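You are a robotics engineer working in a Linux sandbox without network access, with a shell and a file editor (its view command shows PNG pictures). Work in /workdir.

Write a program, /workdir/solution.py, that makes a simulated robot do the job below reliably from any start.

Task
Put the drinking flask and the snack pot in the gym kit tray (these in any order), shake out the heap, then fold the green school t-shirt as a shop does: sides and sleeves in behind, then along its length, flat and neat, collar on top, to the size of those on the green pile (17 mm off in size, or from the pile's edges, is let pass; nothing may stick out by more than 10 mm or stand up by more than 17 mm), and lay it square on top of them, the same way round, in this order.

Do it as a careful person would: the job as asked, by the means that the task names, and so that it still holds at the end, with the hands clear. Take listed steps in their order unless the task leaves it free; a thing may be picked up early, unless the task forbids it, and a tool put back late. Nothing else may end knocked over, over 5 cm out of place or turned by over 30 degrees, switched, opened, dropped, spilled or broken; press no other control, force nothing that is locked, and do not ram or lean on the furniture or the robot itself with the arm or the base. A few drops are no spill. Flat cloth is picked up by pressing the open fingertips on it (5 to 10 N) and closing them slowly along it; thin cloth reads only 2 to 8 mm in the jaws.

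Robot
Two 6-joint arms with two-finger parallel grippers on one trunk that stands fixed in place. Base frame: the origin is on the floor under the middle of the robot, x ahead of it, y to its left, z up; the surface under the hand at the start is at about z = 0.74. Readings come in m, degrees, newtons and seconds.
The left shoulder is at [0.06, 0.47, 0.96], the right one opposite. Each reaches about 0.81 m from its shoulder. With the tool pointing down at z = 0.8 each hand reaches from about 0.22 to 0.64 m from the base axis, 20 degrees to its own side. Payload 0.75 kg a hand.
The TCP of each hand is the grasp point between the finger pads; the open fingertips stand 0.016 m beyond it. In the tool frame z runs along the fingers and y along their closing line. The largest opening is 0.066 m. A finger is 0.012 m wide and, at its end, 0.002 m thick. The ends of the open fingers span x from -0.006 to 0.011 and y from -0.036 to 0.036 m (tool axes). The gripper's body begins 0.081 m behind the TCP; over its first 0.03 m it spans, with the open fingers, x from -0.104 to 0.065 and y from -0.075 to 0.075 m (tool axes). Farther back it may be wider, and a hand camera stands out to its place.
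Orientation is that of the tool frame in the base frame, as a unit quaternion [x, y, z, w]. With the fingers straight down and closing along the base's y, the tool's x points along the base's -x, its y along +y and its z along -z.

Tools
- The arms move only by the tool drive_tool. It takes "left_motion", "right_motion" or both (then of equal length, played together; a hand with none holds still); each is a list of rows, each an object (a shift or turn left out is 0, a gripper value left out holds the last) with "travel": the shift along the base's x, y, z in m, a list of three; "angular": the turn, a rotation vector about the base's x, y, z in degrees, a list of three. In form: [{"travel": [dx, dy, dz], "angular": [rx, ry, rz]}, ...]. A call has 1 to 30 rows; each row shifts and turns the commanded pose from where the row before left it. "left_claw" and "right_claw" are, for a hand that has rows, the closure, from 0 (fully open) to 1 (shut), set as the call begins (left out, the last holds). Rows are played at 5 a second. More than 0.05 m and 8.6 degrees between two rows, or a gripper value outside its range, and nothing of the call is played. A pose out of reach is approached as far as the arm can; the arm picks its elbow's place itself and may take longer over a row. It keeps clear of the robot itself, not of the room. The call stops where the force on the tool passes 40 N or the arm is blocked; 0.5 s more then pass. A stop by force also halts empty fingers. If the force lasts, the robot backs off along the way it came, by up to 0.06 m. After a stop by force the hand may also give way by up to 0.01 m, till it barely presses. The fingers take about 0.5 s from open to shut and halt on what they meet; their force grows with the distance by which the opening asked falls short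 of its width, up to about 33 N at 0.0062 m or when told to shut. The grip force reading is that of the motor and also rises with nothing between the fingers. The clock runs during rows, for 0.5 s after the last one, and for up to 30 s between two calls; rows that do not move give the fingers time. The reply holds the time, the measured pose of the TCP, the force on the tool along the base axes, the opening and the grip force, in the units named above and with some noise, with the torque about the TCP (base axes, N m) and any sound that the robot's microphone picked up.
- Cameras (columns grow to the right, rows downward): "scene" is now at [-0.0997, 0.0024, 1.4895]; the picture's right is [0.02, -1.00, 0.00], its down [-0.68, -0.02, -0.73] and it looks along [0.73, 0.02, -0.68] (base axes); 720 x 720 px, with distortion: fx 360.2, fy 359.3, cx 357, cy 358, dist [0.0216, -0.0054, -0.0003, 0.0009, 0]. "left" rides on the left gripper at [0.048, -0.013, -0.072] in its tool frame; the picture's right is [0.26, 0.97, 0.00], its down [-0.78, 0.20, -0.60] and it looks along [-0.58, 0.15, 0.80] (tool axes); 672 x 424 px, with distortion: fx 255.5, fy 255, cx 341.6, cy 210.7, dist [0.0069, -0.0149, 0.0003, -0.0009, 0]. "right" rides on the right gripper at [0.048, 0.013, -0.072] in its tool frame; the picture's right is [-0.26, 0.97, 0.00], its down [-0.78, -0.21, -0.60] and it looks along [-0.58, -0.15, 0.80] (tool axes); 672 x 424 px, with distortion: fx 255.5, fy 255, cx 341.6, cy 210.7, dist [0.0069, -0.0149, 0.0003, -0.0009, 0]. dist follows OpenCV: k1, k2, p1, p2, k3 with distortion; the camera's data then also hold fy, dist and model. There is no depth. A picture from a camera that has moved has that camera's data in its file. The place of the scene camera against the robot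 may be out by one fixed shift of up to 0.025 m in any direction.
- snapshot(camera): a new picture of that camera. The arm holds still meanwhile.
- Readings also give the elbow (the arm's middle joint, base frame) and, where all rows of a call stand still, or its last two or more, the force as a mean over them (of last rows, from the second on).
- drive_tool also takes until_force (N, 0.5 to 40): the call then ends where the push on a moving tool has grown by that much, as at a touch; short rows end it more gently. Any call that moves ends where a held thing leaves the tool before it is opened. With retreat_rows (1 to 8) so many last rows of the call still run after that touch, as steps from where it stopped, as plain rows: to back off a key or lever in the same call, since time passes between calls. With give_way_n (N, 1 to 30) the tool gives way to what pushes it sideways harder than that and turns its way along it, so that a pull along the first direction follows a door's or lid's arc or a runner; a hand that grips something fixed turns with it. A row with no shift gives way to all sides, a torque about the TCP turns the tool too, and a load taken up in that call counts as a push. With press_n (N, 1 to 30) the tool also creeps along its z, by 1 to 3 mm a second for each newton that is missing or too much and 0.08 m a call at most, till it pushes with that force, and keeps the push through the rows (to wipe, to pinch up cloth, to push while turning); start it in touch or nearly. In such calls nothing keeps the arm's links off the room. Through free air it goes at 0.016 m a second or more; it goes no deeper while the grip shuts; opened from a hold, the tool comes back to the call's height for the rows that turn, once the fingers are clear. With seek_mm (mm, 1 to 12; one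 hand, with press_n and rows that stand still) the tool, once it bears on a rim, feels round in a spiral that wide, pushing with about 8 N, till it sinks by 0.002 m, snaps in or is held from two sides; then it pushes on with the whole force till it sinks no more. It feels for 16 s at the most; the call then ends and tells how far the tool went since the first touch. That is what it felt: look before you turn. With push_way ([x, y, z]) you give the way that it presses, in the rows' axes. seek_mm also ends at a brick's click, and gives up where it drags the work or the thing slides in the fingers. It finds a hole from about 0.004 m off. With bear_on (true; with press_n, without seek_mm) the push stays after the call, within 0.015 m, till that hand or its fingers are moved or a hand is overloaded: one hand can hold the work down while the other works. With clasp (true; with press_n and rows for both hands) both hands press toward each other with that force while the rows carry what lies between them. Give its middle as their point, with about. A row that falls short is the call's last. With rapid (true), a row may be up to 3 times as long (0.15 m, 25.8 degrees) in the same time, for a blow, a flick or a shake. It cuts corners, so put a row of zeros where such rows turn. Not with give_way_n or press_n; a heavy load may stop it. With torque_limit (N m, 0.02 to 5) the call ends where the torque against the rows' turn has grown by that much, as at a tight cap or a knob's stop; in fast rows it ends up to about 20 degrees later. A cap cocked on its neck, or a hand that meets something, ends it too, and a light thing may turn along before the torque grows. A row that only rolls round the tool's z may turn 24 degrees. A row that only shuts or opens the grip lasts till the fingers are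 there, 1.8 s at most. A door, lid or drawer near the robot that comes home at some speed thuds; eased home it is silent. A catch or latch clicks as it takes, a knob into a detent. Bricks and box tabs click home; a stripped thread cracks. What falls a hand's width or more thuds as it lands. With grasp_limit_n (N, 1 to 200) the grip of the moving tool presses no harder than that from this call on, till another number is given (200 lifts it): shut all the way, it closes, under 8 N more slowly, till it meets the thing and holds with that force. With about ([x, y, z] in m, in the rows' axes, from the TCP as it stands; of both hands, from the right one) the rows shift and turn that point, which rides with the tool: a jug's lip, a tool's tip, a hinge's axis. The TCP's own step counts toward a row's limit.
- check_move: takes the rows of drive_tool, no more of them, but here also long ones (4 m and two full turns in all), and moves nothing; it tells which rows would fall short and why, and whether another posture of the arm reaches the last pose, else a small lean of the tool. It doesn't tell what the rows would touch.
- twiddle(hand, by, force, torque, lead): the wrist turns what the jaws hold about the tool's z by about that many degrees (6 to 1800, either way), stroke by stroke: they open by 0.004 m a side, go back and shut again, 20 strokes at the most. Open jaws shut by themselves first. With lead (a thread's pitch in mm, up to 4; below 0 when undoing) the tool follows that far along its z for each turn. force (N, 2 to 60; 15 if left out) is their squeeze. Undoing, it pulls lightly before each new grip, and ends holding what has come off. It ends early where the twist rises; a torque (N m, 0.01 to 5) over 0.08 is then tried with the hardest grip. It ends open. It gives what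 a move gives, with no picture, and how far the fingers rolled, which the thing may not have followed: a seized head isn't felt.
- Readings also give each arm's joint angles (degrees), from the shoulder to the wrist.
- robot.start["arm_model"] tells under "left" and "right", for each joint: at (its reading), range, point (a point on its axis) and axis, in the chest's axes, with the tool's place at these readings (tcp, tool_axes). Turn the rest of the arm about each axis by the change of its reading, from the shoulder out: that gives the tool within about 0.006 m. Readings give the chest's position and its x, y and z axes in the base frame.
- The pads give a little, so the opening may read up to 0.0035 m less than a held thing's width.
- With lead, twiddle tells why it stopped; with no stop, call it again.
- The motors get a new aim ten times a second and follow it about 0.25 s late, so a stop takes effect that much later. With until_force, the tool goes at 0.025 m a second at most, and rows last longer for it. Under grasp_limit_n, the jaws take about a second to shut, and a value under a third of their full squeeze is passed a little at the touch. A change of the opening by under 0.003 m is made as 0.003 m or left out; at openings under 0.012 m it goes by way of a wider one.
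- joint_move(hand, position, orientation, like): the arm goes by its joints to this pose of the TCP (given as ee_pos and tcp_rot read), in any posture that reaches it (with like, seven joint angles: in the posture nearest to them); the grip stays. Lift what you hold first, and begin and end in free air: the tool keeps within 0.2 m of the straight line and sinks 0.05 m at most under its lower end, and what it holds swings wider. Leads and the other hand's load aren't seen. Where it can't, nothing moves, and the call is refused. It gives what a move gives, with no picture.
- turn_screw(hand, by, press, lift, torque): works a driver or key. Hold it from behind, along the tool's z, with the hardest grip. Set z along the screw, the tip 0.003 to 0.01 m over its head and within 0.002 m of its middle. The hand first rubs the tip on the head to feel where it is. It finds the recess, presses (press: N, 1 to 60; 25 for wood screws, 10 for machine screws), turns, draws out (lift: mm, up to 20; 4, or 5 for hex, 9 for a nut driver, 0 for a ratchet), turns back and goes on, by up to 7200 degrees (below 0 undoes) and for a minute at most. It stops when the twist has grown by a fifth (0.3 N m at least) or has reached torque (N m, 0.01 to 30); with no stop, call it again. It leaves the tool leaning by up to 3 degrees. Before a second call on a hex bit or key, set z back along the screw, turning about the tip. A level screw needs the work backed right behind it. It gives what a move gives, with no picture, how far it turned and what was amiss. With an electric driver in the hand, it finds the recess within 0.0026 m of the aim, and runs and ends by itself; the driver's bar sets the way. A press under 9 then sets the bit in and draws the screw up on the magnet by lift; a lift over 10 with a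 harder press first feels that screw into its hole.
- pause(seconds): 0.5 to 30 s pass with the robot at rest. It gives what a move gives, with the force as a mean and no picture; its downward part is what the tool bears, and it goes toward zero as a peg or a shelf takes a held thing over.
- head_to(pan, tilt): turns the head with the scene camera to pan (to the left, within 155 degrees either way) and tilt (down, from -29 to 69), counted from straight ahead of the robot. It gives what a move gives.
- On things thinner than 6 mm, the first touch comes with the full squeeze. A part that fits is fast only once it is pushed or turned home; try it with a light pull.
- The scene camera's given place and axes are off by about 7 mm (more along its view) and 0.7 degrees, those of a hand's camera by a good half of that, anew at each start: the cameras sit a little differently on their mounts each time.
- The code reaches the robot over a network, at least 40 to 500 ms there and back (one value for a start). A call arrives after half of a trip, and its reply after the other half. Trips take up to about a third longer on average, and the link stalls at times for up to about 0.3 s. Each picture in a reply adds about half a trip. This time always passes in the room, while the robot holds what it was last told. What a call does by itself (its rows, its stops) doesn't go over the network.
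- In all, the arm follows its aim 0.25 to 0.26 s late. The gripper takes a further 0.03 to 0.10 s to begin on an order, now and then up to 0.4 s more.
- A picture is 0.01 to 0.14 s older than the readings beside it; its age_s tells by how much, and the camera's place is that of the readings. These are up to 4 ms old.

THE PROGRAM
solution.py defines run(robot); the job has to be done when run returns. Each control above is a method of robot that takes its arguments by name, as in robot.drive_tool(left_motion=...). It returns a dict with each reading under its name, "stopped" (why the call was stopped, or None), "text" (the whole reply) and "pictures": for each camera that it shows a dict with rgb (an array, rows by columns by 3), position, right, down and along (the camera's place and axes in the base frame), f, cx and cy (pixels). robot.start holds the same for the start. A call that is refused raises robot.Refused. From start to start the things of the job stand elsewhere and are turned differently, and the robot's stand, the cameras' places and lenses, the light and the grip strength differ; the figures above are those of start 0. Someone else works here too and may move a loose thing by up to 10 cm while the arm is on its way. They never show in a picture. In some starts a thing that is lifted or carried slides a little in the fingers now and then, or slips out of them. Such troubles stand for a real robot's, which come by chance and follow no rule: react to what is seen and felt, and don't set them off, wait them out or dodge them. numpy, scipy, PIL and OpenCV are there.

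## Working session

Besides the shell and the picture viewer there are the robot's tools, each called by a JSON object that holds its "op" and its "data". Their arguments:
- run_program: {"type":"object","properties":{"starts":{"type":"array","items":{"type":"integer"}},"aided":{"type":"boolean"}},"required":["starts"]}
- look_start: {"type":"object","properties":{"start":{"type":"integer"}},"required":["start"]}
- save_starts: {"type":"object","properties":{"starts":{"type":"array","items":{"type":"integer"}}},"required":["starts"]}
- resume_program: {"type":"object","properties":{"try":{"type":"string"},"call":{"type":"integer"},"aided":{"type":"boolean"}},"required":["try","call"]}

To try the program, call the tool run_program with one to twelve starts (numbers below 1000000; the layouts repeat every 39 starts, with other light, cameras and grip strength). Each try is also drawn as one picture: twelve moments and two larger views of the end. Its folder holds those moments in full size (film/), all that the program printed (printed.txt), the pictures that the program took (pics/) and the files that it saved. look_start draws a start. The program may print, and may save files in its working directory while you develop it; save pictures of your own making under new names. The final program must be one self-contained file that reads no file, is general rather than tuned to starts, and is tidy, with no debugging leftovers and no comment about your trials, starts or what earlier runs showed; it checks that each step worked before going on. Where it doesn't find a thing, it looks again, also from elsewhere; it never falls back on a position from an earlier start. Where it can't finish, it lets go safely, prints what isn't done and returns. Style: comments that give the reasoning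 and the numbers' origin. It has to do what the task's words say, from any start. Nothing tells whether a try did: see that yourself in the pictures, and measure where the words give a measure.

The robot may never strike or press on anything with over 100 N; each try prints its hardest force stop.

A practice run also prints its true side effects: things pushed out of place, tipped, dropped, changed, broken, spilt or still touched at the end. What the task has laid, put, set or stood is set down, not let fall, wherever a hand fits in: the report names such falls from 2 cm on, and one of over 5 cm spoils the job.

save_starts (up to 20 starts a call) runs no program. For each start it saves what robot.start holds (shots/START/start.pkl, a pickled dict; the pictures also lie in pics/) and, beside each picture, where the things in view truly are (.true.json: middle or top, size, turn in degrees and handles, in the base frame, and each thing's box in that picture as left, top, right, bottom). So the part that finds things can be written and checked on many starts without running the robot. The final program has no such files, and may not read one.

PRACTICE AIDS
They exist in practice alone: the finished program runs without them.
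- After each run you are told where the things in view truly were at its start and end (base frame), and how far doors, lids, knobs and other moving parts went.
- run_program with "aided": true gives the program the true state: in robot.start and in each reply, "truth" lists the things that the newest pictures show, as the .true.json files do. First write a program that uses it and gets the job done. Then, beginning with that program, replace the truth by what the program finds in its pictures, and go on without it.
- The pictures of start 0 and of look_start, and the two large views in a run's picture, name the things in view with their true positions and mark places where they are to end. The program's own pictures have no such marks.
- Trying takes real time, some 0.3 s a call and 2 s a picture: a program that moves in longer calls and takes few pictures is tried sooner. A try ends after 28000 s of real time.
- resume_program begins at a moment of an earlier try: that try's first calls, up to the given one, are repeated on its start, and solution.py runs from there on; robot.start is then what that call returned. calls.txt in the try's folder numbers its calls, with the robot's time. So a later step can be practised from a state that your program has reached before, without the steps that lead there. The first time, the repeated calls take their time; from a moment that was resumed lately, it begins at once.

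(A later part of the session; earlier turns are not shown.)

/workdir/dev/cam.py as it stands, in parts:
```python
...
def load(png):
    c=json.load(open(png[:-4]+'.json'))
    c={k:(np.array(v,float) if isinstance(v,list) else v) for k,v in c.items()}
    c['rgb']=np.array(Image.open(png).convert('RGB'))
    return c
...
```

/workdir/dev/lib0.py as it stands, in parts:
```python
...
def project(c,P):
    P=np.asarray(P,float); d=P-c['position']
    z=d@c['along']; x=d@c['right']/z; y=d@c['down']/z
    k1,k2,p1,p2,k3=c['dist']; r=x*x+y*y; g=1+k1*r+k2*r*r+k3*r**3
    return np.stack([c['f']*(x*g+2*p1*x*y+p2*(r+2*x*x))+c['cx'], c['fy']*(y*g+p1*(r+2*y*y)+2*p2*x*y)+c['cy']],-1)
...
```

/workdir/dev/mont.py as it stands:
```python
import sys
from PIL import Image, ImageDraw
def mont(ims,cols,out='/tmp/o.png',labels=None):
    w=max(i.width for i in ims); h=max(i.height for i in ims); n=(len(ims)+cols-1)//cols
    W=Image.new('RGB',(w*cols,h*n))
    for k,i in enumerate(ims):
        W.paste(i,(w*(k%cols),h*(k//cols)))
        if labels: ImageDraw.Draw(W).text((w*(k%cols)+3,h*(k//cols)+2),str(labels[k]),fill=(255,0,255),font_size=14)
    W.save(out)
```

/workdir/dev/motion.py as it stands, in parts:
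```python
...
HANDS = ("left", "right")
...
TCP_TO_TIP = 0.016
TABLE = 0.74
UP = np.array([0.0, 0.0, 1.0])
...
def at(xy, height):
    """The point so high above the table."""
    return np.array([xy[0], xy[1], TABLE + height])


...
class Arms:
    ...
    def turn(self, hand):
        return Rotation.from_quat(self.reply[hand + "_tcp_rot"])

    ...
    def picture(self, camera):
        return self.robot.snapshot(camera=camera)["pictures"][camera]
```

{"op": "run_program", "data": {"starts": [0,2,4,5,8,11], "aided": true}}

```text
start 0: the program ran to its end; ended at 32 s after 22 calls; force stops 0; side effects: none; picture: runs/006_start0/film.png
truly, at the start (base frame, m): drinking flask middle [0.669, -0.246, 0.797], turned -93.0 degrees; gym tray top [0.62, -0.371, 0.75], turned -93.0 degrees; snack pot middle [0.581, -0.242, 0.762], turned -93.0 degrees; green school t-shirt middle [0.457, 0.141, 0.772], its own corners (two of the hem, then the upper outer ends) [[0.536, 0.145, 0.741], [0.464, 0.137, 0.741], [0.408, 0.239, 0.741], [0.512, 0.064, 0.741]], the middle of its top edge [0.373, 0.163, 0.745], 21% lying open; folded green t-shirt middle [0.385, -0.311, 0.777], turned -92.0 degrees; folded green t-shirt middle [0.395, -0.31, 0.756], turned -94.0 degrees; pile board middle [0.485, -0.312, 0.743], turned -93.0 degrees; gym kit tray middle [0.62, -0.371, 0.761], turned -93.0 degrees
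truly, at the end (base frame, m): drinking flask middle [0.669, -0.246, 0.797], turned -93.0 degrees; gym tray top [0.62, -0.371, 0.75], turned -93.0 degrees; snack pot middle [0.581, -0.242, 0.762], turned -93.0 degrees; green school t-shirt middle [0.457, 0.141, 0.772], its own corners (two of the hem, then the upper outer ends) [[0.536, 0.145, 0.741], [0.464, 0.137, 0.741], [0.408, 0.239, 0.741], [0.512, 0.064, 0.741]], the middle of its top edge [0.373, 0.163, 0.745], 21% lying open; folded green t-shirt middle [0.385, -0.311, 0.777], turned -92.0 degrees; folded green t-shirt middle [0.395, -0.31, 0.756], turned -94.0 degrees; pile board middle [0.485, -0.312, 0.743], turned -93.0 degrees; gym kit tray middle [0.62, -0.371, 0.761], turned -93.0 degrees; striped face towel middle [0.816, -0.339, 0.764], its own corners [[0.881, -0.231, 0.743], [0.812, -0.385, 0.742], [0.855, -0.449, 0.743], [0.73, -0.205, 0.746]], 28% lying open

start 2: the program ran to its end; ended at 35 s after 22 calls; force stops 0; side effects: none; picture: runs/006_start2/film.png
truly, at the start (base frame, m): drinking flask middle [0.648, -0.246, 0.797], turned -90.0 degrees; gym tray top [0.606, -0.373, 0.75], turned -90.0 degrees; snack pot middle [0.56, -0.246, 0.762], turned -90.0 degrees; green school t-shirt middle [0.46, 0.163, 0.774], its own corners (two of the hem, then the upper outer ends) [[0.467, 0.207, 0.741], [0.487, 0.157, 0.742], [0.469, 0.047, 0.741], [0.402, 0.203, 0.741]], the middle of its top edge [0.459, 0.133, 0.796], 18% lying open; folded green t-shirt middle [0.368, -0.325, 0.777], turned -89.0 degrees; folded green t-shirt middle [0.378, -0.321, 0.756], turned -91.0 degrees; pile board middle [0.468, -0.321, 0.743], turned -90.0 degrees
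truly, at the end (base frame, m): drinking flask middle [0.648, -0.246, 0.797], turned -90.0 degrees; gym tray top [0.606, -0.373, 0.75], turned -90.0 degrees; snack pot middle [0.56, -0.246, 0.762], turned -90.0 degrees; green school t-shirt middle [0.46, 0.163, 0.774], its own corners (two of the hem, then the upper outer ends) [[0.467, 0.207, 0.741], [0.487, 0.157, 0.742], [0.469, 0.047, 0.741], [0.402, 0.203, 0.741]], the middle of its top edge [0.459, 0.133, 0.796], 18% lying open; folded green t-shirt middle [0.368, -0.325, 0.777], turned -89.0 degrees; pile board middle [0.468, -0.321, 0.743], turned -90.0 degrees; folded green t-shirt middle [0.378, -0.321, 0.756], turned -91.0 degrees; gym kit tray middle [0.606, -0.373, 0.761], turned -90.0 degrees; striped face towel middle [0.816, -0.339, 0.764], its own corners [[0.881, -0.231, 0.743], [0.812, -0.385, 0.742], [0.855, -0.449, 0.743], [0.73, -0.205, 0.746]], 28% lying open

start 4: the program ran to its end; ended at 32 s after 22 calls; force stops 0; side effects: none; picture: runs/006_start4/film.png
truly, at the start (base frame, m): drinking flask middle [0.646, -0.21, 0.797], turned -85.0 degrees; gym tray top [0.614, -0.34, 0.75], turned -85.0 degrees; snack pot middle [0.558, -0.217, 0.762], turned -85.0 degrees; green school t-shirt middle [0.463, 0.159, 0.772], its own corners (two of the hem, then the upper outer ends) [[0.384, 0.155, 0.741], [0.456, 0.163, 0.741], [0.512, 0.061, 0.741], [0.408, 0.236, 0.741]], the middle of its top edge [0.547, 0.137, 0.745], 20% lying open; folded green t-shirt middle [0.373, -0.312, 0.777], turned -84.0 degrees; folded green t-shirt middle [0.385, -0.304, 0.756], turned -87.0 degrees; pile board middle [0.473, -0.299, 0.743], turned -85.0 degrees
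truly, at the end (base frame, m): drinking flask middle [0.646, -0.21, 0.797], turned -85.0 degrees; gym tray top [0.614, -0.34, 0.75], turned -85.0 degrees; snack pot middle [0.558, -0.217, 0.762], turned -85.0 degrees; green school t-shirt middle [0.463, 0.159, 0.772], its own corners (two of the hem, then the upper outer ends) [[0.384, 0.155, 0.741], [0.456, 0.163, 0.741], [0.512, 0.061, 0.741], [0.408, 0.236, 0.741]], the middle of its top edge [0.547, 0.137, 0.745], 20% lying open; folded green t-shirt middle [0.373, -0.312, 0.777], turned -84.0 degrees; pile board middle [0.473, -0.299, 0.743], turned -85.0 degrees; folded green t-shirt middle [0.385, -0.304, 0.756], turned -87.0 degrees; gym kit tray middle [0.614, -0.34, 0.761], turned -85.0 degrees; striped face towel middle [0.816, -0.339, 0.764], its own corners [[0.881, -0.231, 0.743], [0.812, -0.385, 0.742], [0.855, -0.449, 0.743], [0.73, -0.205, 0.746]], 28% lying open

start 5: the program ran to its end; ended at 30 s after 22 calls; force stops 0; side effects: none; picture: runs/006_start5/film.png
truly, at the start (base frame, m): drinking flask middle [0.65, -0.225, 0.797], turned -90.0 degrees; gym tray top [0.608, -0.352, 0.75], turned -90.0 degrees; snack pot middle [0.562, -0.225, 0.762], turned -90.0 degrees; green school t-shirt middle [0.457, 0.141, 0.772], its own corners (two of the hem, then the upper outer ends) [[0.536, 0.146, 0.741], [0.464, 0.137, 0.741], [0.408, 0.239, 0.741], [0.512, 0.064, 0.741]], the middle of its top edge [0.373, 0.163, 0.745], 21% lying open; folded green t-shirt middle [0.37, -0.305, 0.777], turned -89.0 degrees; folded green t-shirt middle [0.38, -0.3, 0.756], turned -91.0 degrees; pile board middle [0.47, -0.3, 0.743], turned -90.0 degrees; gym kit tray middle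 [0.608, -0.352, 0.761], turned -90.0 degrees
truly, at the end (base frame, m): drinking flask middle [0.65, -0.225, 0.797], turned -90.0 degrees; gym tray top [0.608, -0.352, 0.75], turned -90.0 degrees; snack pot middle [0.562, -0.225, 0.762], turned -90.0 degrees; green school t-shirt middle [0.457, 0.141, 0.772], its own corners (two of the hem, then the upper outer ends) [[0.536, 0.146, 0.741], [0.464, 0.137, 0.741], [0.408, 0.239, 0.741], [0.512, 0.064, 0.741]], the middle of its top edge [0.373, 0.163, 0.745], 21% lying open; folded green t-shirt middle [0.37, -0.305, 0.777], turned -89.0 degrees; pile board middle [0.47, -0.3, 0.743], turned -90.0 degrees; folded green t-shirt middle [0.38, -0.3, 0.756], turned -91.0 degrees; gym kit tray middle [0.608, -0.352, 0.761], turned -90.0 degrees; striped face towel middle [0.817, -0.339, 0.764], its own corners [[0.881, -0.231, 0.743], [0.812, -0.385, 0.742], [0.855, -0.449, 0.743], [0.73, -0.204, 0.746]], 28% lying open

start 8: the program ran to its end; ended at 28 s after 22 calls; force stops 0; side effects: none; picture: runs/006_start8/film.png
truly, at the start (base frame, m): drinking flask middle [0.653, -0.213, 0.797], turned -86.0 degrees; gym tray top [0.62, -0.342, 0.75], turned -86.0 degrees; snack pot middle [0.566, -0.219, 0.762], turned -86.0 degrees; green school t-shirt middle [0.46, 0.137, 0.774], its own corners (two of the hem, then the upper outer ends) [[0.453, 0.093, 0.741], [0.433, 0.143, 0.742], [0.45, 0.253, 0.741], [0.518, 0.097, 0.741]], the middle of its top edge [0.46, 0.167, 0.796], 18% lying open; folded green t-shirt middle [0.379, -0.311, 0.777], turned -85.0 degrees; folded green t-shirt middle [0.391, -0.304, 0.756], turned -87.0 degrees; pile board middle [0.479, -0.3, 0.743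], turned -86.0 degrees; gym kit tray middle [0.62, -0.342, 0.761], turned -86.0 degrees
truly, at the end (base frame, m): drinking flask middle [0.653, -0.213, 0.797], turned -86.0 degrees; gym tray top [0.62, -0.342, 0.75], turned -86.0 degrees; snack pot middle [0.566, -0.219, 0.762], turned -86.0 degrees; green school t-shirt middle [0.46, 0.137, 0.774], its own corners (two of the hem, then the upper outer ends) [[0.453, 0.093, 0.741], [0.433, 0.143, 0.742], [0.45, 0.253, 0.741], [0.518, 0.097, 0.741]], the middle of its top edge [0.46, 0.167, 0.796], 18% lying open; folded green t-shirt middle [0.379, -0.311, 0.777], turned -85.0 degrees; folded green t-shirt middle [0.391, -0.304, 0.756], turned -87.0 degrees; pile board middle [0.479, -0.3, 0.743], turned -86.0 degrees; gym kit tray middle [0.62, -0.342, 0.761], turned -86.0 degrees; striped face towel middle [0.817, -0.339, 0.764], its own corners [[0.881, -0.231, 0.743], [0.812, -0.385, 0.742], [0.855, -0.449, 0.743], [0.73, -0.204, 0.746]], 28% lying open

start 11: the program ran to its end; ended at 32 s after 22 calls; force stops 0; side effects: none; picture: runs/006_start11/film.png
truly, at the start (base frame, m): drinking flask middle [0.662, -0.244, 0.797], turned -93.0 degrees; gym tray top [0.612, -0.368, 0.75], turned -93.0 degrees; snack pot middle [0.574, -0.239, 0.762], turned -93.0 degrees; green school t-shirt middle [0.46, 0.163, 0.774], its own corners (two of the hem, then the upper outer ends) [[0.467, 0.207, 0.741], [0.487, 0.157, 0.742], [0.469, 0.048, 0.741], [0.402, 0.203, 0.741]], the middle of its top edge [0.459, 0.133, 0.796], 18% lying open
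truly, at the end (base frame, m): drinking flask middle [0.662, -0.244, 0.797], turned -93.0 degrees; gym tray top [0.612, -0.368, 0.75], turned -93.0 degrees; snack pot middle [0.574, -0.239, 0.762], turned -93.0 degrees; green school t-shirt middle [0.46, 0.163, 0.774], its own corners (two of the hem, then the upper outer ends) [[0.467, 0.207, 0.741], [0.487, 0.157, 0.742], [0.469, 0.048, 0.741], [0.402, 0.203, 0.741]], the middle of its top edge [0.459, 0.133, 0.796], 18% lying open; folded green t-shirt middle [0.378, -0.307, 0.777], turned -92.0 degrees; folded green t-shirt middle [0.388, -0.306, 0.756], turned -95.0 degrees; pile board middle [0.478, -0.309, 0.743], turned -93.0 degrees; gym kit tray middle [0.612, -0.368, 0.761], turned -93.0 degrees; striped face towel middle [0.817, -0.339, 0.764], its own corners [[0.881, -0.231, 0.743], [0.812, -0.385, 0.742], [0.855, -0.449, 0.743], [0.73, -0.204, 0.746]], 28% lying open
```

```bash
cd /workdir; head -9 runs/006_start4/log.txt | cut -c1-150; tail -2 runs/006_start4/log.txt | cut -c1-100;  python3 -c "
import sys,glob,pickle; sys.path.insert(0,'dev')
from mont import *; from cam import *
from scipy.spatial.transform import Rotation as Ro
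ims=[]
for s in (0,4,8):
    P=pickle.load(open(f'runs/006_start{s}/pics.pkl','rb'))
    for h in ('left','right'):
      for p in P[1:7]:
        c=load(f'runs/006_start{s}/pics/'+p['file']); r=p['reply']
        R=Ro.from_quat(r[h+'_tcp_rot']); w=r[h+'_width']/2
        uv=project(c,np.array(r[h+'_ee_pos'])+R.apply([[0,w,0.016],[0,-w,0.016]])); m=uv.mean(0).astype(int)
        im=cv2.resize(c['rgb'][m[1]-35:m[1]+15,m[0]-35:m[0]+35],None,fx=4,fy=4,interpolation=cv2.INTER_CUBIC)
        for q in uv: cv2.circle(im,tuple(int(v) for v in (q-m+[35.5,35.5])*4),2,(255,0,0),-1)
        ims.append(Image.fromarray(im))
mont(ims,6)
ims=[]
for s in (0,4,8):
    ims+=[Image.open(f).resize((560,353)) for f in sorted(glob.glob(f'runs/006_start{s}/pics/*right.png'))[1:]]
mont(ims,3,'/tmp/o2.png')
"
```

```text
[   3|  3.6] run          L [0.332 0.396 0.986] e=[ 2 -4  6] l=1 F=[ 7 -2  1] w=66.0 R [ 0.329 -0.422  0.981] e=[-1 -2  1] l=1 F=[9 1 2] w=66.0
  pic 003_scene.png [[0.384, 0.155, 0.741], [0.456, 0.163, 0.741], [0.512, 0.061, 0.741], [0.408, 0.236, 0.741]] [0.547, 0.137, 0.745] open 0.2 top 0.
[   7|  7.2] run          L [0.299 0.359 0.774] e=[-1 -1 14] l=1 F=[1 0 4] w=66.0 R [ 0.299 -0.08   0.765] e=[-1  0  5] l=1 F=[0 1 3] w=66.0
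  pic 005_scene.png [[0.384, 0.155, 0.741], [0.456, 0.163, 0.741], [0.512, 0.061, 0.741], [0.408, 0.236, 0.741]] [0.547, 0.137, 0.745] open 0.2 top 0.
[  11| 10.6] run          L [0.618 0.362 0.765] e=[-2  2  5] l=1 F=[ 2 -1  3] w=66.0 R [ 0.597 -0.093  0.76 ] e=[-3 -3  0] l=20 F=[1 0 3] w=66.0
  pic 007_scene.png [[0.384, 0.155, 0.741], [0.456, 0.163, 0.741], [0.512, 0.061, 0.741], [0.408, 0.236, 0.741]] [0.547, 0.137, 0.745] open 0.2 top 0.
[  15| 12.9] run          L [0.617 0.362 0.762] e=[-3  2  2] l=1 F=[-7  2  3] w=0.0 R [ 0.597 -0.094  0.757] e=[-3 -4 -3] l=19 F=[-15 -10   3] w=0.0
  pic 009_scene.png [[0.384, 0.155, 0.741], [0.456, 0.163, 0.741], [0.512, 0.061, 0.741], [0.408, 0.236, 0.741]] [0.547, 0.137, 0.745] open 0.2 top 0.
[  19| 16.2] run          L [0.302 0.361 0.771] e=[ 2  1 11] l=1 F=[1 0 3] w=0.0 R [ 0.3   -0.083  0.764] e=[ 0 -3  4] l=0 F=[0 1 3] w=0.0
[  39| 31.6] run          R [ 0.448 -0.309  0.938] e=[-2  1 -2] l=30 F=[7 3 0] w=65.8
  pic 022_right.png
```

View /tmp/o.png

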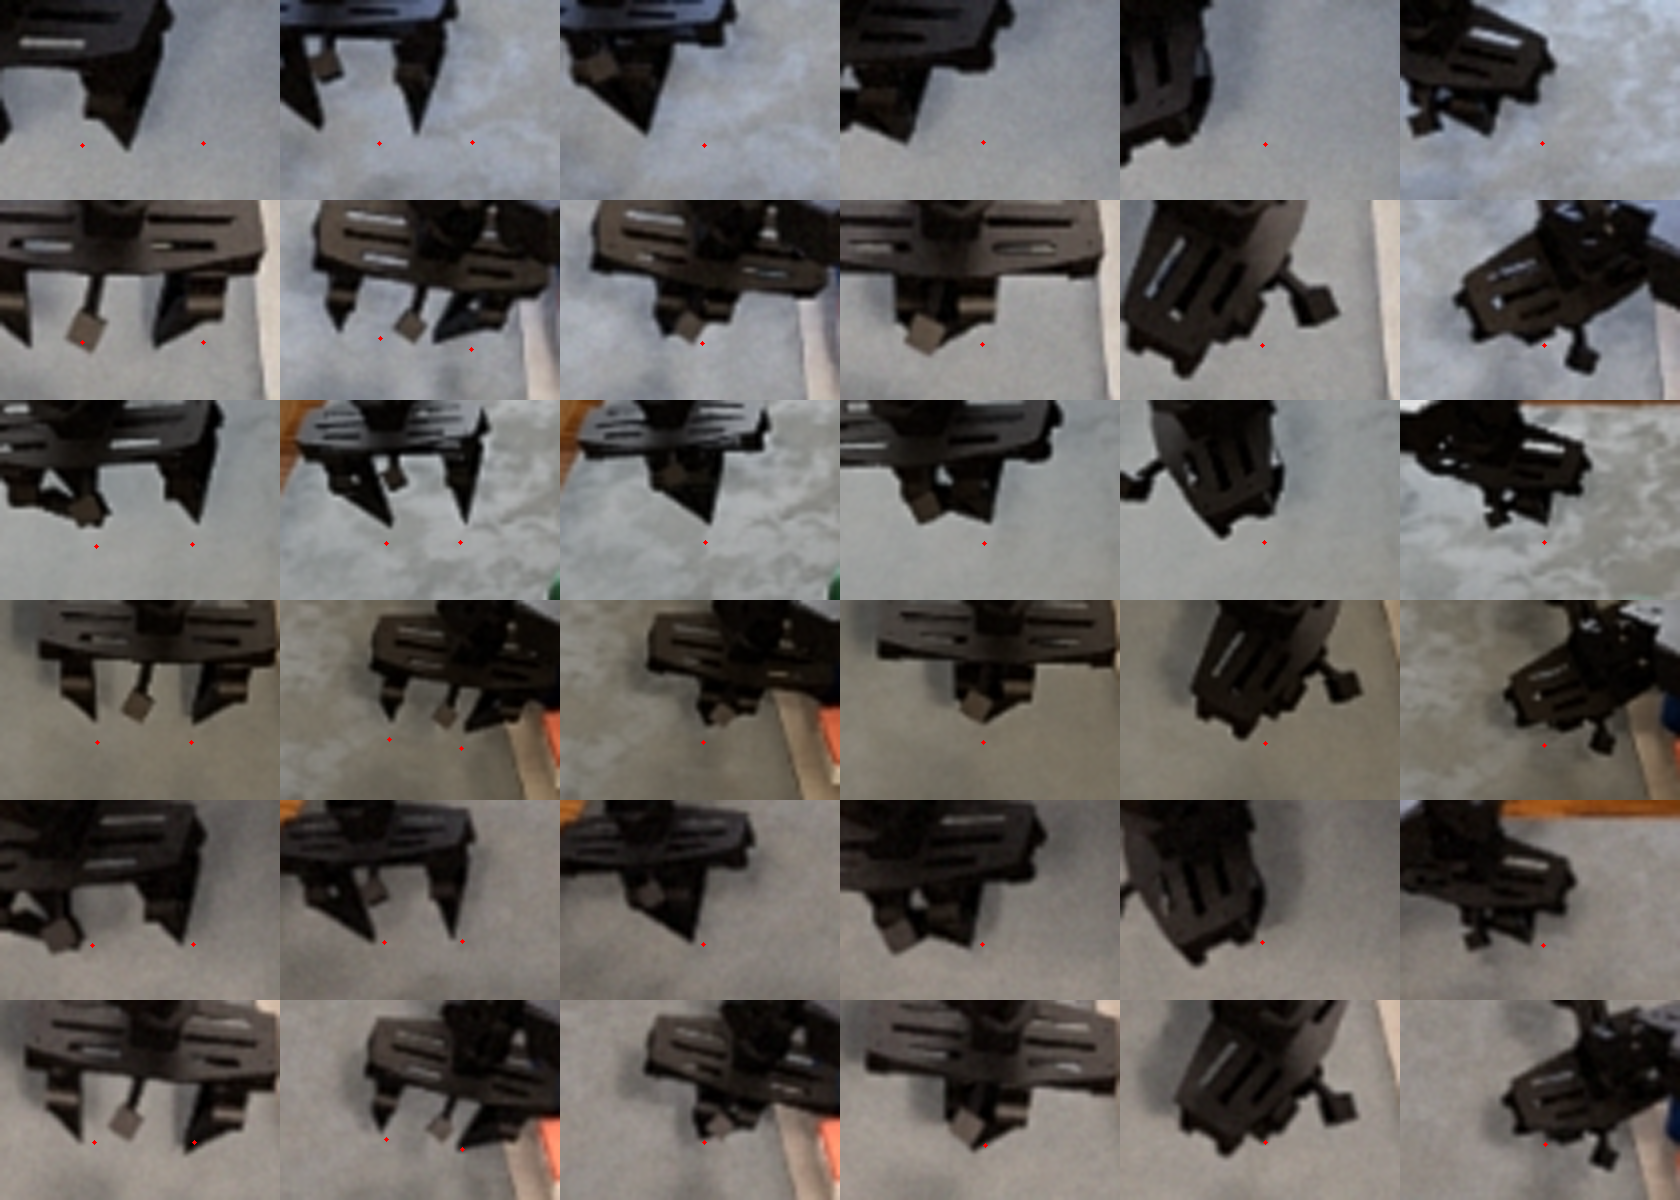

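View /tmp/o2.png

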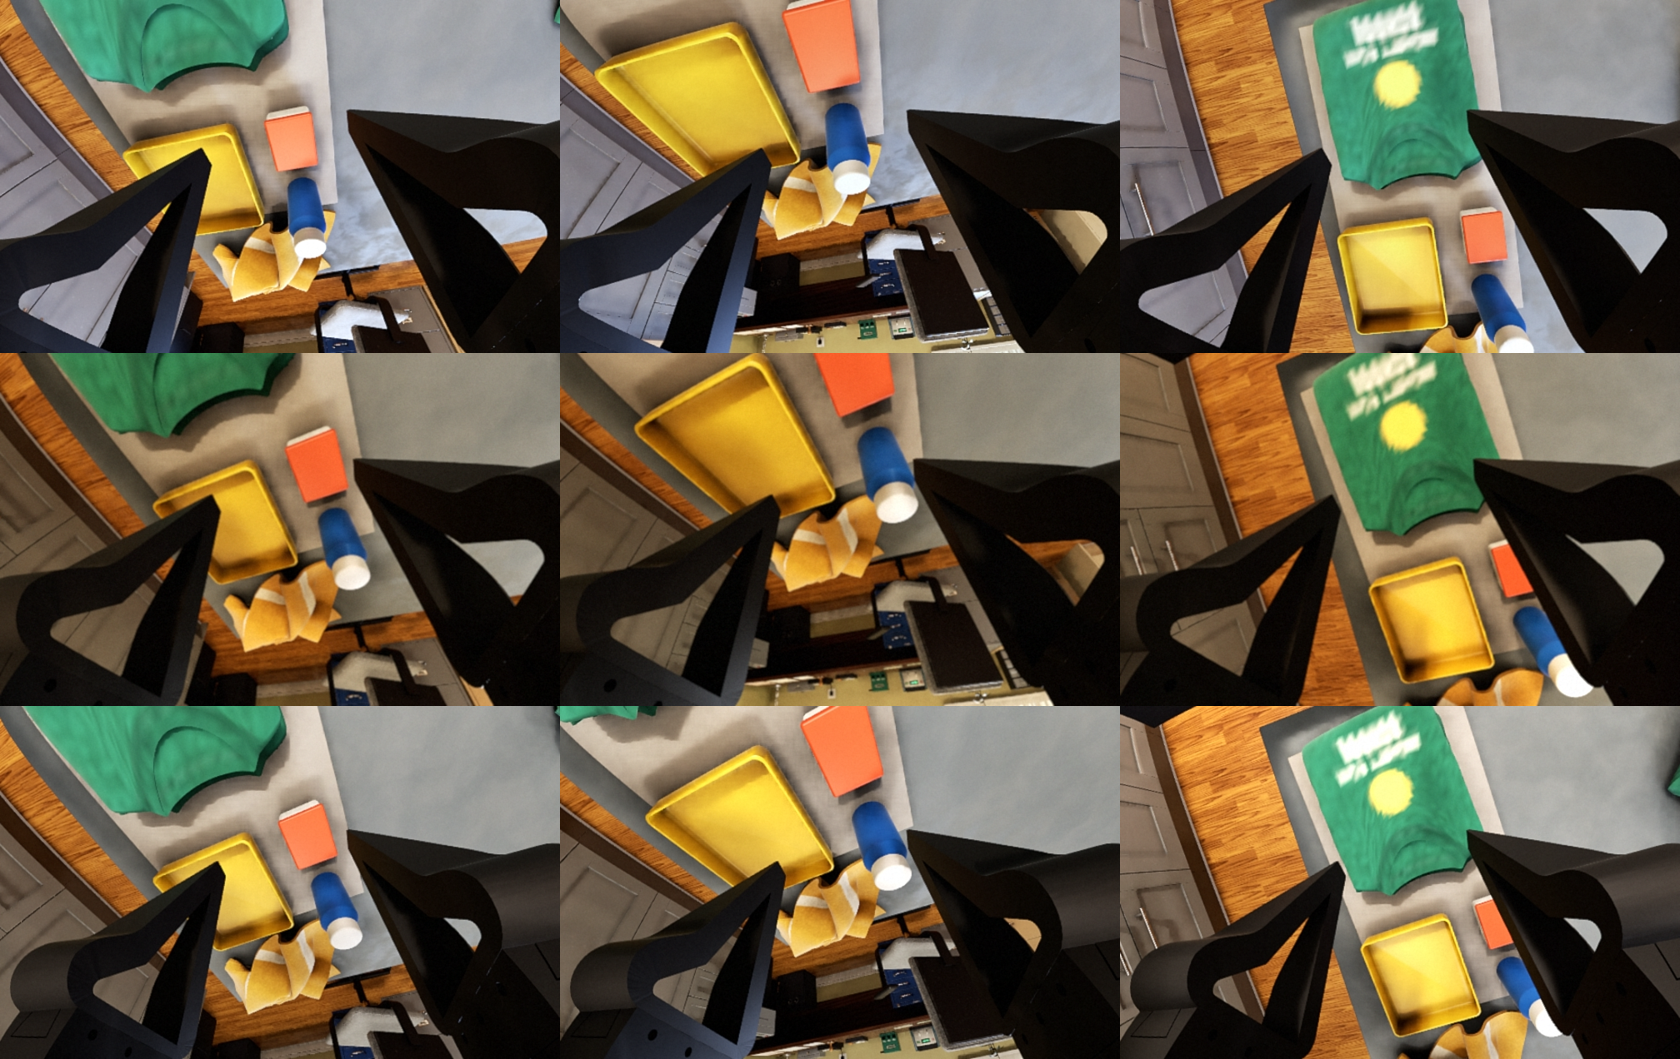

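```bash
cd /workdir; cat > dev/camera.py <<'E'


# ----------------------------------------------------------------------------------------------
# The cameras
# ----------------------------------------------------------------------------------------------
class View:
    """A picture with its camera. `fix` corrects the camera's place (m) and its aim (rad)."""

    def __init__(self, picture, fix=(0.0,) * 6):
        self.picture = picture
        self.rgb = picture["rgb"]
        self.place = np.array(picture["position"], float) + fix[:3]
        given = Rotation.from_matrix(np.array([picture[key] for key in ("right", "down", "along")]).T)
        self.axes = (Rotation.from_rotvec(fix[3:]) * given).as_matrix()
        self.focal = np.array([picture["f"], picture.get("fy", picture["f"])])
        self.centre = np.array([picture["cx"], picture["cy"]])
        self.dist = np.array(picture.get("dist", np.zeros(5)), float)

    def pixel(self, points):
        local = (np.asarray(points, float) - self.place) @ self.axes
        depth = np.maximum(local[..., 2], 1e-3)
        x, y = local[..., 0] / depth, local[..., 1] / depth
        k1, k2, p1, p2, k3 = self.dist
        square = np.minimum(x * x + y * y, 3.0)     # the lens model holds inside the picture only
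        radial = 1 + square * (k1 + square * (k2 + square * k3))
        return np.stack([x * radial + 2 * p1 * x * y + p2 * (square + 2 * x * x),
                         y * radial + 2 * p2 * x * y + p1 * (square + 2 * y * y)], -1) * self.focal + self.centre

    def ray(self, pixels):
        flat = ((np.asarray(pixels, float) - self.centre) / self.focal).reshape(-1, 1, 2)
        flat = cv2.undistortPoints(flat, np.eye(3), self.dist).reshape(-1, 2)
        return (np.c_[flat, np.ones(len(flat))] @ self.axes.T).reshape(*np.shape(pixels)[:-1], 3)

    def on_plane(self, pixels, height):
        """x and y of what these pixels show, if it is so high above the table."""
        rays = self.ray(pixels)
        return self.place[:2] + rays[..., :2] * (TABLE + height - self.place[2]) / rays[..., 2:]

    def sample(self, image, points):
        pixels = self.pixel(points).astype(np.float32)
        return cv2.remap(image, pixels[..., 0], pixels[..., 1], cv2.INTER_LINEAR)


def finger_points(tip, turn, opening, side, along, beyond):
    """Points in the plane that a finger closes in: `along` it and `beyond` its inner face."""
    along, beyond = np.broadcast_arrays(np.asarray(along, float), np.asarray(beyond, float))
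    return tip + turn.apply(np.c_[np.full(along.size, FINGER_EDGE), side * (opening / 2 + beyond.ravel()),
                                  along.ravel()])


FINGER_EDGE = 0.006     # tool x of the finger's edge that faces the head: half its width


def see_fingertips(view, tip, turn, opening):
    """Finds the two open fingers, dark wedges against the table. Returns pairs (point, pixel)."""
    grey = cv2.cvtColor(view.rgb, cv2.COLOR_RGB2GRAY).astype(np.float32)
    middle = view.pixel(tip)
    column, row = np.round(middle).astype(int)
    bright = np.percentile(grey[max(row - 30, 0):row + 30, max(column - 40, 0):column + 40], 70)
    dark = np.clip((0.85 - grey / bright) / 0.65, 0, 1)

    def darkness(points, shifts):
        spots = view.pixel(points)[None] + shifts[:, None]
        return ndimage.map_coordinates(dark, [spots[..., 1], spots[..., 0]], order=1).mean(1)

    def contrast(side, shifts):
        back = np.linspace(0.002, 0.022, 6)
        inside = finger_points(tip, turn, opening, side, -back, 0.001 + 0.2 * back)
        inner = finger_points(tip, turn, opening, side, -back[:4], -0.006)
        outer = finger_points(tip, turn, opening, side, -back[:3], 0.010 + 0.6 * back[:3])
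        ahead = finger_points(tip, turn, opening, side, 0.005, [-0.002, 0.001, 0.004])
        return darkness(inside, shifts) - (darkness(inner, shifts) + darkness(outer, shifts)) / 3 \
            - darkness(ahead, shifts) / 2

    def square(reach, step):
        steps = np.arange(-reach, reach + step / 2, step)
        return np.stack(np.meshgrid(steps, steps), -1).reshape(-1, 2)

    shifts = square(30, 1.0)                        # 25 mm, 7 mm and 0.7 degrees, with room to spare
    shift = shifts[np.argmax(contrast(1, shifts) + contrast(-1, shifts))]
    found = []
    for side in (1, -1):
        shifts = shift + square(2.5, 0.25)
        scores = contrast(side, shifts)
        if scores.max() > 0.4:
            point = finger_points(tip, turn, opening, side, 0, 0)[0]
            found.append((point, view.pixel(point) + shifts[np.argmax(scores)]))
    return found


def fit_camera(picture, sightings):
    """The correction of the head camera that puts the fingertips where they were seen."""
    points, pixels = (np.array(part) for part in zip(*sightings))
    likely = np.array([0.016] * 3 + [math.radians(0.7)] * 3)

    def misfit(fix):
        return np.r_[(View(picture, fix).pixel(points) - pixels).ravel(), fix / likely * 0.7]

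    fix = optimize.least_squares(misfit, np.zeros(6), x_scale=likely, loss="soft_l1", f_scale=1.5).x
    return fix, np.linalg.norm(View(picture, fix).pixel(points) - pixels, axis=1)
E
cat > dev/t_cal.py <<'E'
import sys,glob,pickle; sys.path.insert(0,'dev')
import cam; from mont import *
exec(open('dev/motion.py').read()+open('dev/camera.py').read())
np.set_printoptions(precision=1,suppress=True,linewidth=200)
ims=[]
for s in (0,2,4,5,8,11):
    P=pickle.load(open(f'runs/006_start{s}/pics.pkl','rb')); S=[]
    for h in HANDS:
      for p in P[1:3]:
        c=cam.load(f'runs/006_start{s}/pics/'+p['file']); r=p['reply']
        R=Rotation.from_quat(r[h+'_tcp_rot']); tip=np.array(r[h+'_ee_pos'])+R.apply(UP)*TCP_TO_TIP
        f=see_fingertips(View(c),tip,R,r[h+'_width']); S+=f
        m=np.mean([x[1] for x in f],0).astype(int)
        im=cv2.resize(c['rgb'][m[1]-25:m[1]+10,m[0]-25:m[0]+25],None,fx=4,fy=4,interpolation=cv2.INTER_CUBIC)
        for _,q in f: cv2.circle(im,tuple(int(v) for v in (q-m+[25.5,25.5])*4),2,(255,0,0),-1)
        ims.append(Image.fromarray(im))
    fix,res=fit_camera(c,S); print(s,fix[:3]*1000,np.degrees(fix[3:]),res)
    V=View(cam.load(f'runs/006_start{s}/pics/'+P[0]['file']),fix)
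    print('   resid mm',[list(np.round((V.on_plane(px,pt[2]-TABLE)-pt[:2])*1000).astype(int).tolist()) for pt,px in S])
    f=V.rgb.astype(float); pot=(f[...,0]>1.5*f[...,1])&(f[...,0]>130)&(f[...,2]>0.55*f[...,1])
    t=[x for x in P[0]['truth'] if x['name']=='snack pot'][0]; u=V.pixel([*t['centre'][:2],0.779]); yy,xx=np.nonzero(pot); k=np.hypot(xx-u[0],yy-u[1])<16
    print('   pot err',(V.on_plane(np.array([xx[k].mean(),yy[k].mean()]),0.039)-t['centre'][:2])*1000)
    pickle.dump(fix,open(f'/tmp/fix{s}.pkl','wb'))
    # table edges
    X,Y=np.meshgrid(np.arange(1.0,0.15,-0.001),np.arange(0.6,-0.55,-0.001),indexing='ij')
    o=V.sample(V.rgb,np.stack([X,Y,X*0+TABLE],-1)).astype(float); sat=(o[...,0]-o[...,2])/(o.sum(-1)+10)
    def edge(v,c): 
        g=np.abs(ndimage.gaussian_filter1d(v,2,order=1)); return c[np.argmax(g)]
    print('   table left y',[round(edge(sat[i-10:i+10,50:130].mean(0),Y[0,50:130]),3) for i in (740,)],'right y',[round(edge(sat[i-10:i+10,1030:1110].mean(0),Y[0,1030:1110]),3) for i in (740,600)],'far x',[round(edge(sat[50:140,j-20:j+20].mean(1),X[50:140,0]),3) for j in (400,720)])
mont(ims,8)
E
python3 dev/t_cal.py 2>&1 | sed 's/np.float64//g'
```

```text
0 [ 11.1 -23.9 -15.3] [-0.5  0.5  0.1] [2.1 1.7 0.3 0.8 0.3 0.4 0.3 0.3]
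   resid mm [[4, -2], [-3, 2], [1, 0], [-2, 1], [0, 1], [-1, -1], [1, 0], [0, -1]]
   pot err [-0.4  2.6]
   table left y [(0.526)] right y [(-0.464), (-0.463)] far x [(0.912), (0.918)]
2 [-27.4   9.6  -2.5] [ 0.4  0.4 -0. ] [1.6 1.  2.  0.5 0.7 0.6 0.2 0.7]
   resid mm [[-2, 3], [-2, -2], [8, -2], [-1, -2], [2, 0], [2, -1], [-1, 0], [-2, 2]]
   pot err [-3.2  4.9]
   table left y [(0.531)] right y [(-0.466), (-0.464)] far x [(0.912), (0.91)]
4 [-8.6 -4.1 -0.9] [0.3 0.8 0.2] [1.1 0.3 0.3 0.9 0.9 0.5 0.7 0.6]
   resid mm [[-3, -2], [1, 1], [-1, -1], [4, 0], [2, 2], [-1, -1], [3, 1], [-3, 0]]
   pot err [-1.5 -2.7]
   table left y [(0.532)] right y [(-0.474), (-0.472)] far x [(0.916), (0.908)]
5 [-7.5 10.2 -5.1] [ 0.4  0.7 -0.1] [0.9 0.6 0.9 0.2 0.6 0.4 0.3 0.3]
   resid mm [[-2, 0], [-1, -1], [3, 0], [1, 0], [1, 1], [1, 0], [-1, 0], [-1, -1]]
   pot err [-2.8  4.9]
   table left y [(0.531)] right y [(-0.462), (-0.461)] far x [(0.907), (0.914)]
8 [ 3.2 -9.2 -0.7] [-0.   0.5  0.4] [2.5 0.7 1.3 1.1 1.  2.  2.  0.5]
   resid mm [[2, -5], [-1, 1], [-6, -1], [2, 4], [2, 2], [-6, -1], [9, -2], [-2, -1]]
   pot err [-2.3  2.3]
   table left y [(0.53)] right y [(-0.472), (-0.471)] far x [(0.905), (0.913)]
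11 [-10.6   2.8   0.4] [-0.6  0.3  0.8] [0.8 0.8 0.1 0.6 0.3 0.3 0.6 0.5]
   resid mm [[-2, 0], [2, 0], [0, 0], [2, -1], [0, 1], [0, -1], [1, 2], [-2, 0]]
   pot err [-3.5  0.5]
   table left y [(0.535)] right y [(-0.467), (-0.465)] far x [(0.903), (0.909)]
```

View /tmp/o.png

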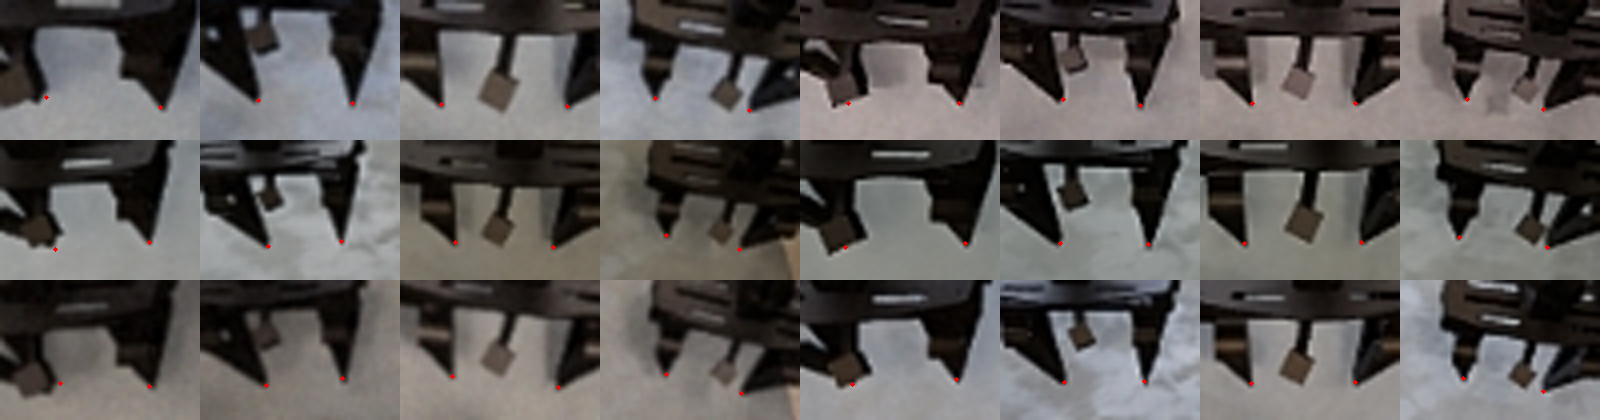

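```bash
cd /workdir; cat > dev/t_col.py <<'E'
import sys,glob,pickle,json; sys.path.insert(0,'dev')
import cam; from mont import *
exec(open('dev/motion.py').read()+open('dev/camera.py').read())
np.set_printoptions(precision=0,suppress=True,linewidth=200)
D={}
ims=[]
for s in range(39):
    c=cam.load(f'shots/{s}/pics/000_scene.png'); T=json.load(open(f'shots/{s}/pics/000_scene.true.json'))['things']
    hsv=cv2.cvtColor(c['rgb'],cv2.COLOR_RGB2HSV_FULL).astype(float); hsv[...,0]*=360/256
    for t in T:
        if 'box' not in t: continue
        l,u,r,d=t['box']; fy={'drinking flask':.62,'snack pot':.38,'gym kit tray':.55,'folded green t-shirt':.15,'green school t-shirt':.5}.get(t['name'])
        if fy is None: continue
        x=int((l+r)/2); y=int(u+(d-u)*fy); D.setdefault(t['name'],[]).append(np.median(hsv[y-2:y+3,x-2:x+3].reshape(-1,3),0))
        if t['name']=='snack pot': ims.append(Image.fromarray(c['rgb'][y-70:y+50,x-30:x+110]).resize((210,180),Image.LANCZOS))
    V=View(c); u=V.pixel(at([.35,-.06],0)).astype(int); D.setdefault('table',[]).append(np.median(hsv[u[1]-2:u[1]+3,u[0]-2:u[0]+3].reshape(-1,3),0))
    u=V.pixel([.5,-.9,0]).astype(int); D.setdefault('floor',[]).append(np.median(hsv[u[1]-2:u[1]+3,u[0]-2:u[0]+3].reshape(-1,3),0))
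for k,v in D.items(): print(k,*np.percentile(v,[0,10,50,90,100],axis=0).T)
mont(ims[:32],8)
for s in (0,2,4,5,8,11):
    P=pickle.load(open(f'runs/006_start{s}/pics.pkl','rb')); o=[]
    for p in P:
        if 'right' not in p['file']: continue
        V=View(cam.load(f'runs/006_start{s}/pics/'+p['file']))
        f=V.rgb.astype(float); pot=(f[...,0]>1.4*f[...,1])&(f[...,0]>130)&(f[...,2]>0.55*f[...,1])
        t=[x for x in P[0]['truth'] if x['name']=='snack pot'][0]; u=V.pixel([*t['centre'][:2],0.779]); yy,xx=np.nonzero(pot); k=np.hypot(xx-u[0],yy-u[1])<80
        Q=V.on_plane(np.c_[xx[k],yy[k]],0.039); rc=cv2.minAreaRect((Q*1000).astype(np.float32))
        o.append((np.array(rc[0])-np.array(t['centre'][:2])*1000,np.array(rc[1])))
    print(s,o)
E
python3 dev/t_col.py | sed 's/array//g'
```

```text
drinking flask [212. 214. 215. 217. 222.] [184. 188. 202. 213. 225.] [ 60.  73. 115. 150. 204.]
snack pot [14. 15. 18. 24. 30.] [ 86. 112. 145. 165. 177.] [196. 228. 249. 255. 255.]
green school t-shirt [125. 130. 141. 148. 153.] [123. 137. 158. 181. 191.] [ 16.  22.  47.  84. 126.]
folded green t-shirt [124. 143. 149. 160. 174.] [ 97. 116. 129. 140. 145.] [ 76. 108. 142. 177. 207.]
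gym kit tray [37. 45. 51. 60. 60.] [ 78. 108. 154. 172. 180.] [ 22. 231. 248. 255. 255.]
table [ 14.  21.  51. 219. 255.] [ 2.  3. 14. 32. 39.] [111. 140. 166. 201. 240.]
floor [  7.  12.  22. 272. 340.] [ 11.  21.  46.  67. 105.] [ 29.  35.  46.  65. 175.]
0 [(([ -2., -10.]), ([52., 67.])), (([-3., -6.]), ([51., 65.])), (([ -2., -17.]), ([50., 67.]))]
2 [(([  3., -15.]), ([65., 80.])), (([6., 0.]), ([61., 50.])), (([ 1., -3.]), ([65., 52.]))]
4 [(([-4.,  0.]), ([65., 51.])), (([ 5., -1.]), ([47., 50.])), (([-4., -8.]), ([68., 32.]))]
5 [(([-2., -7.]), ([51., 65.])), (([ 4., -2.]), ([50., 53.])), (([ -1., -16.]), ([50., 65.]))]
8 [(([  5., -10.]), ([63., 49.])), (([  9., -11.]), ([62., 48.])), (([ -7., -25.]), ([62., 30.]))]
11 [(([ -3., -19.]), ([79., 66.])), (([-1., -3.]), ([52., 68.])), (([ -7., -26.]), ([77., 79.]))]
```

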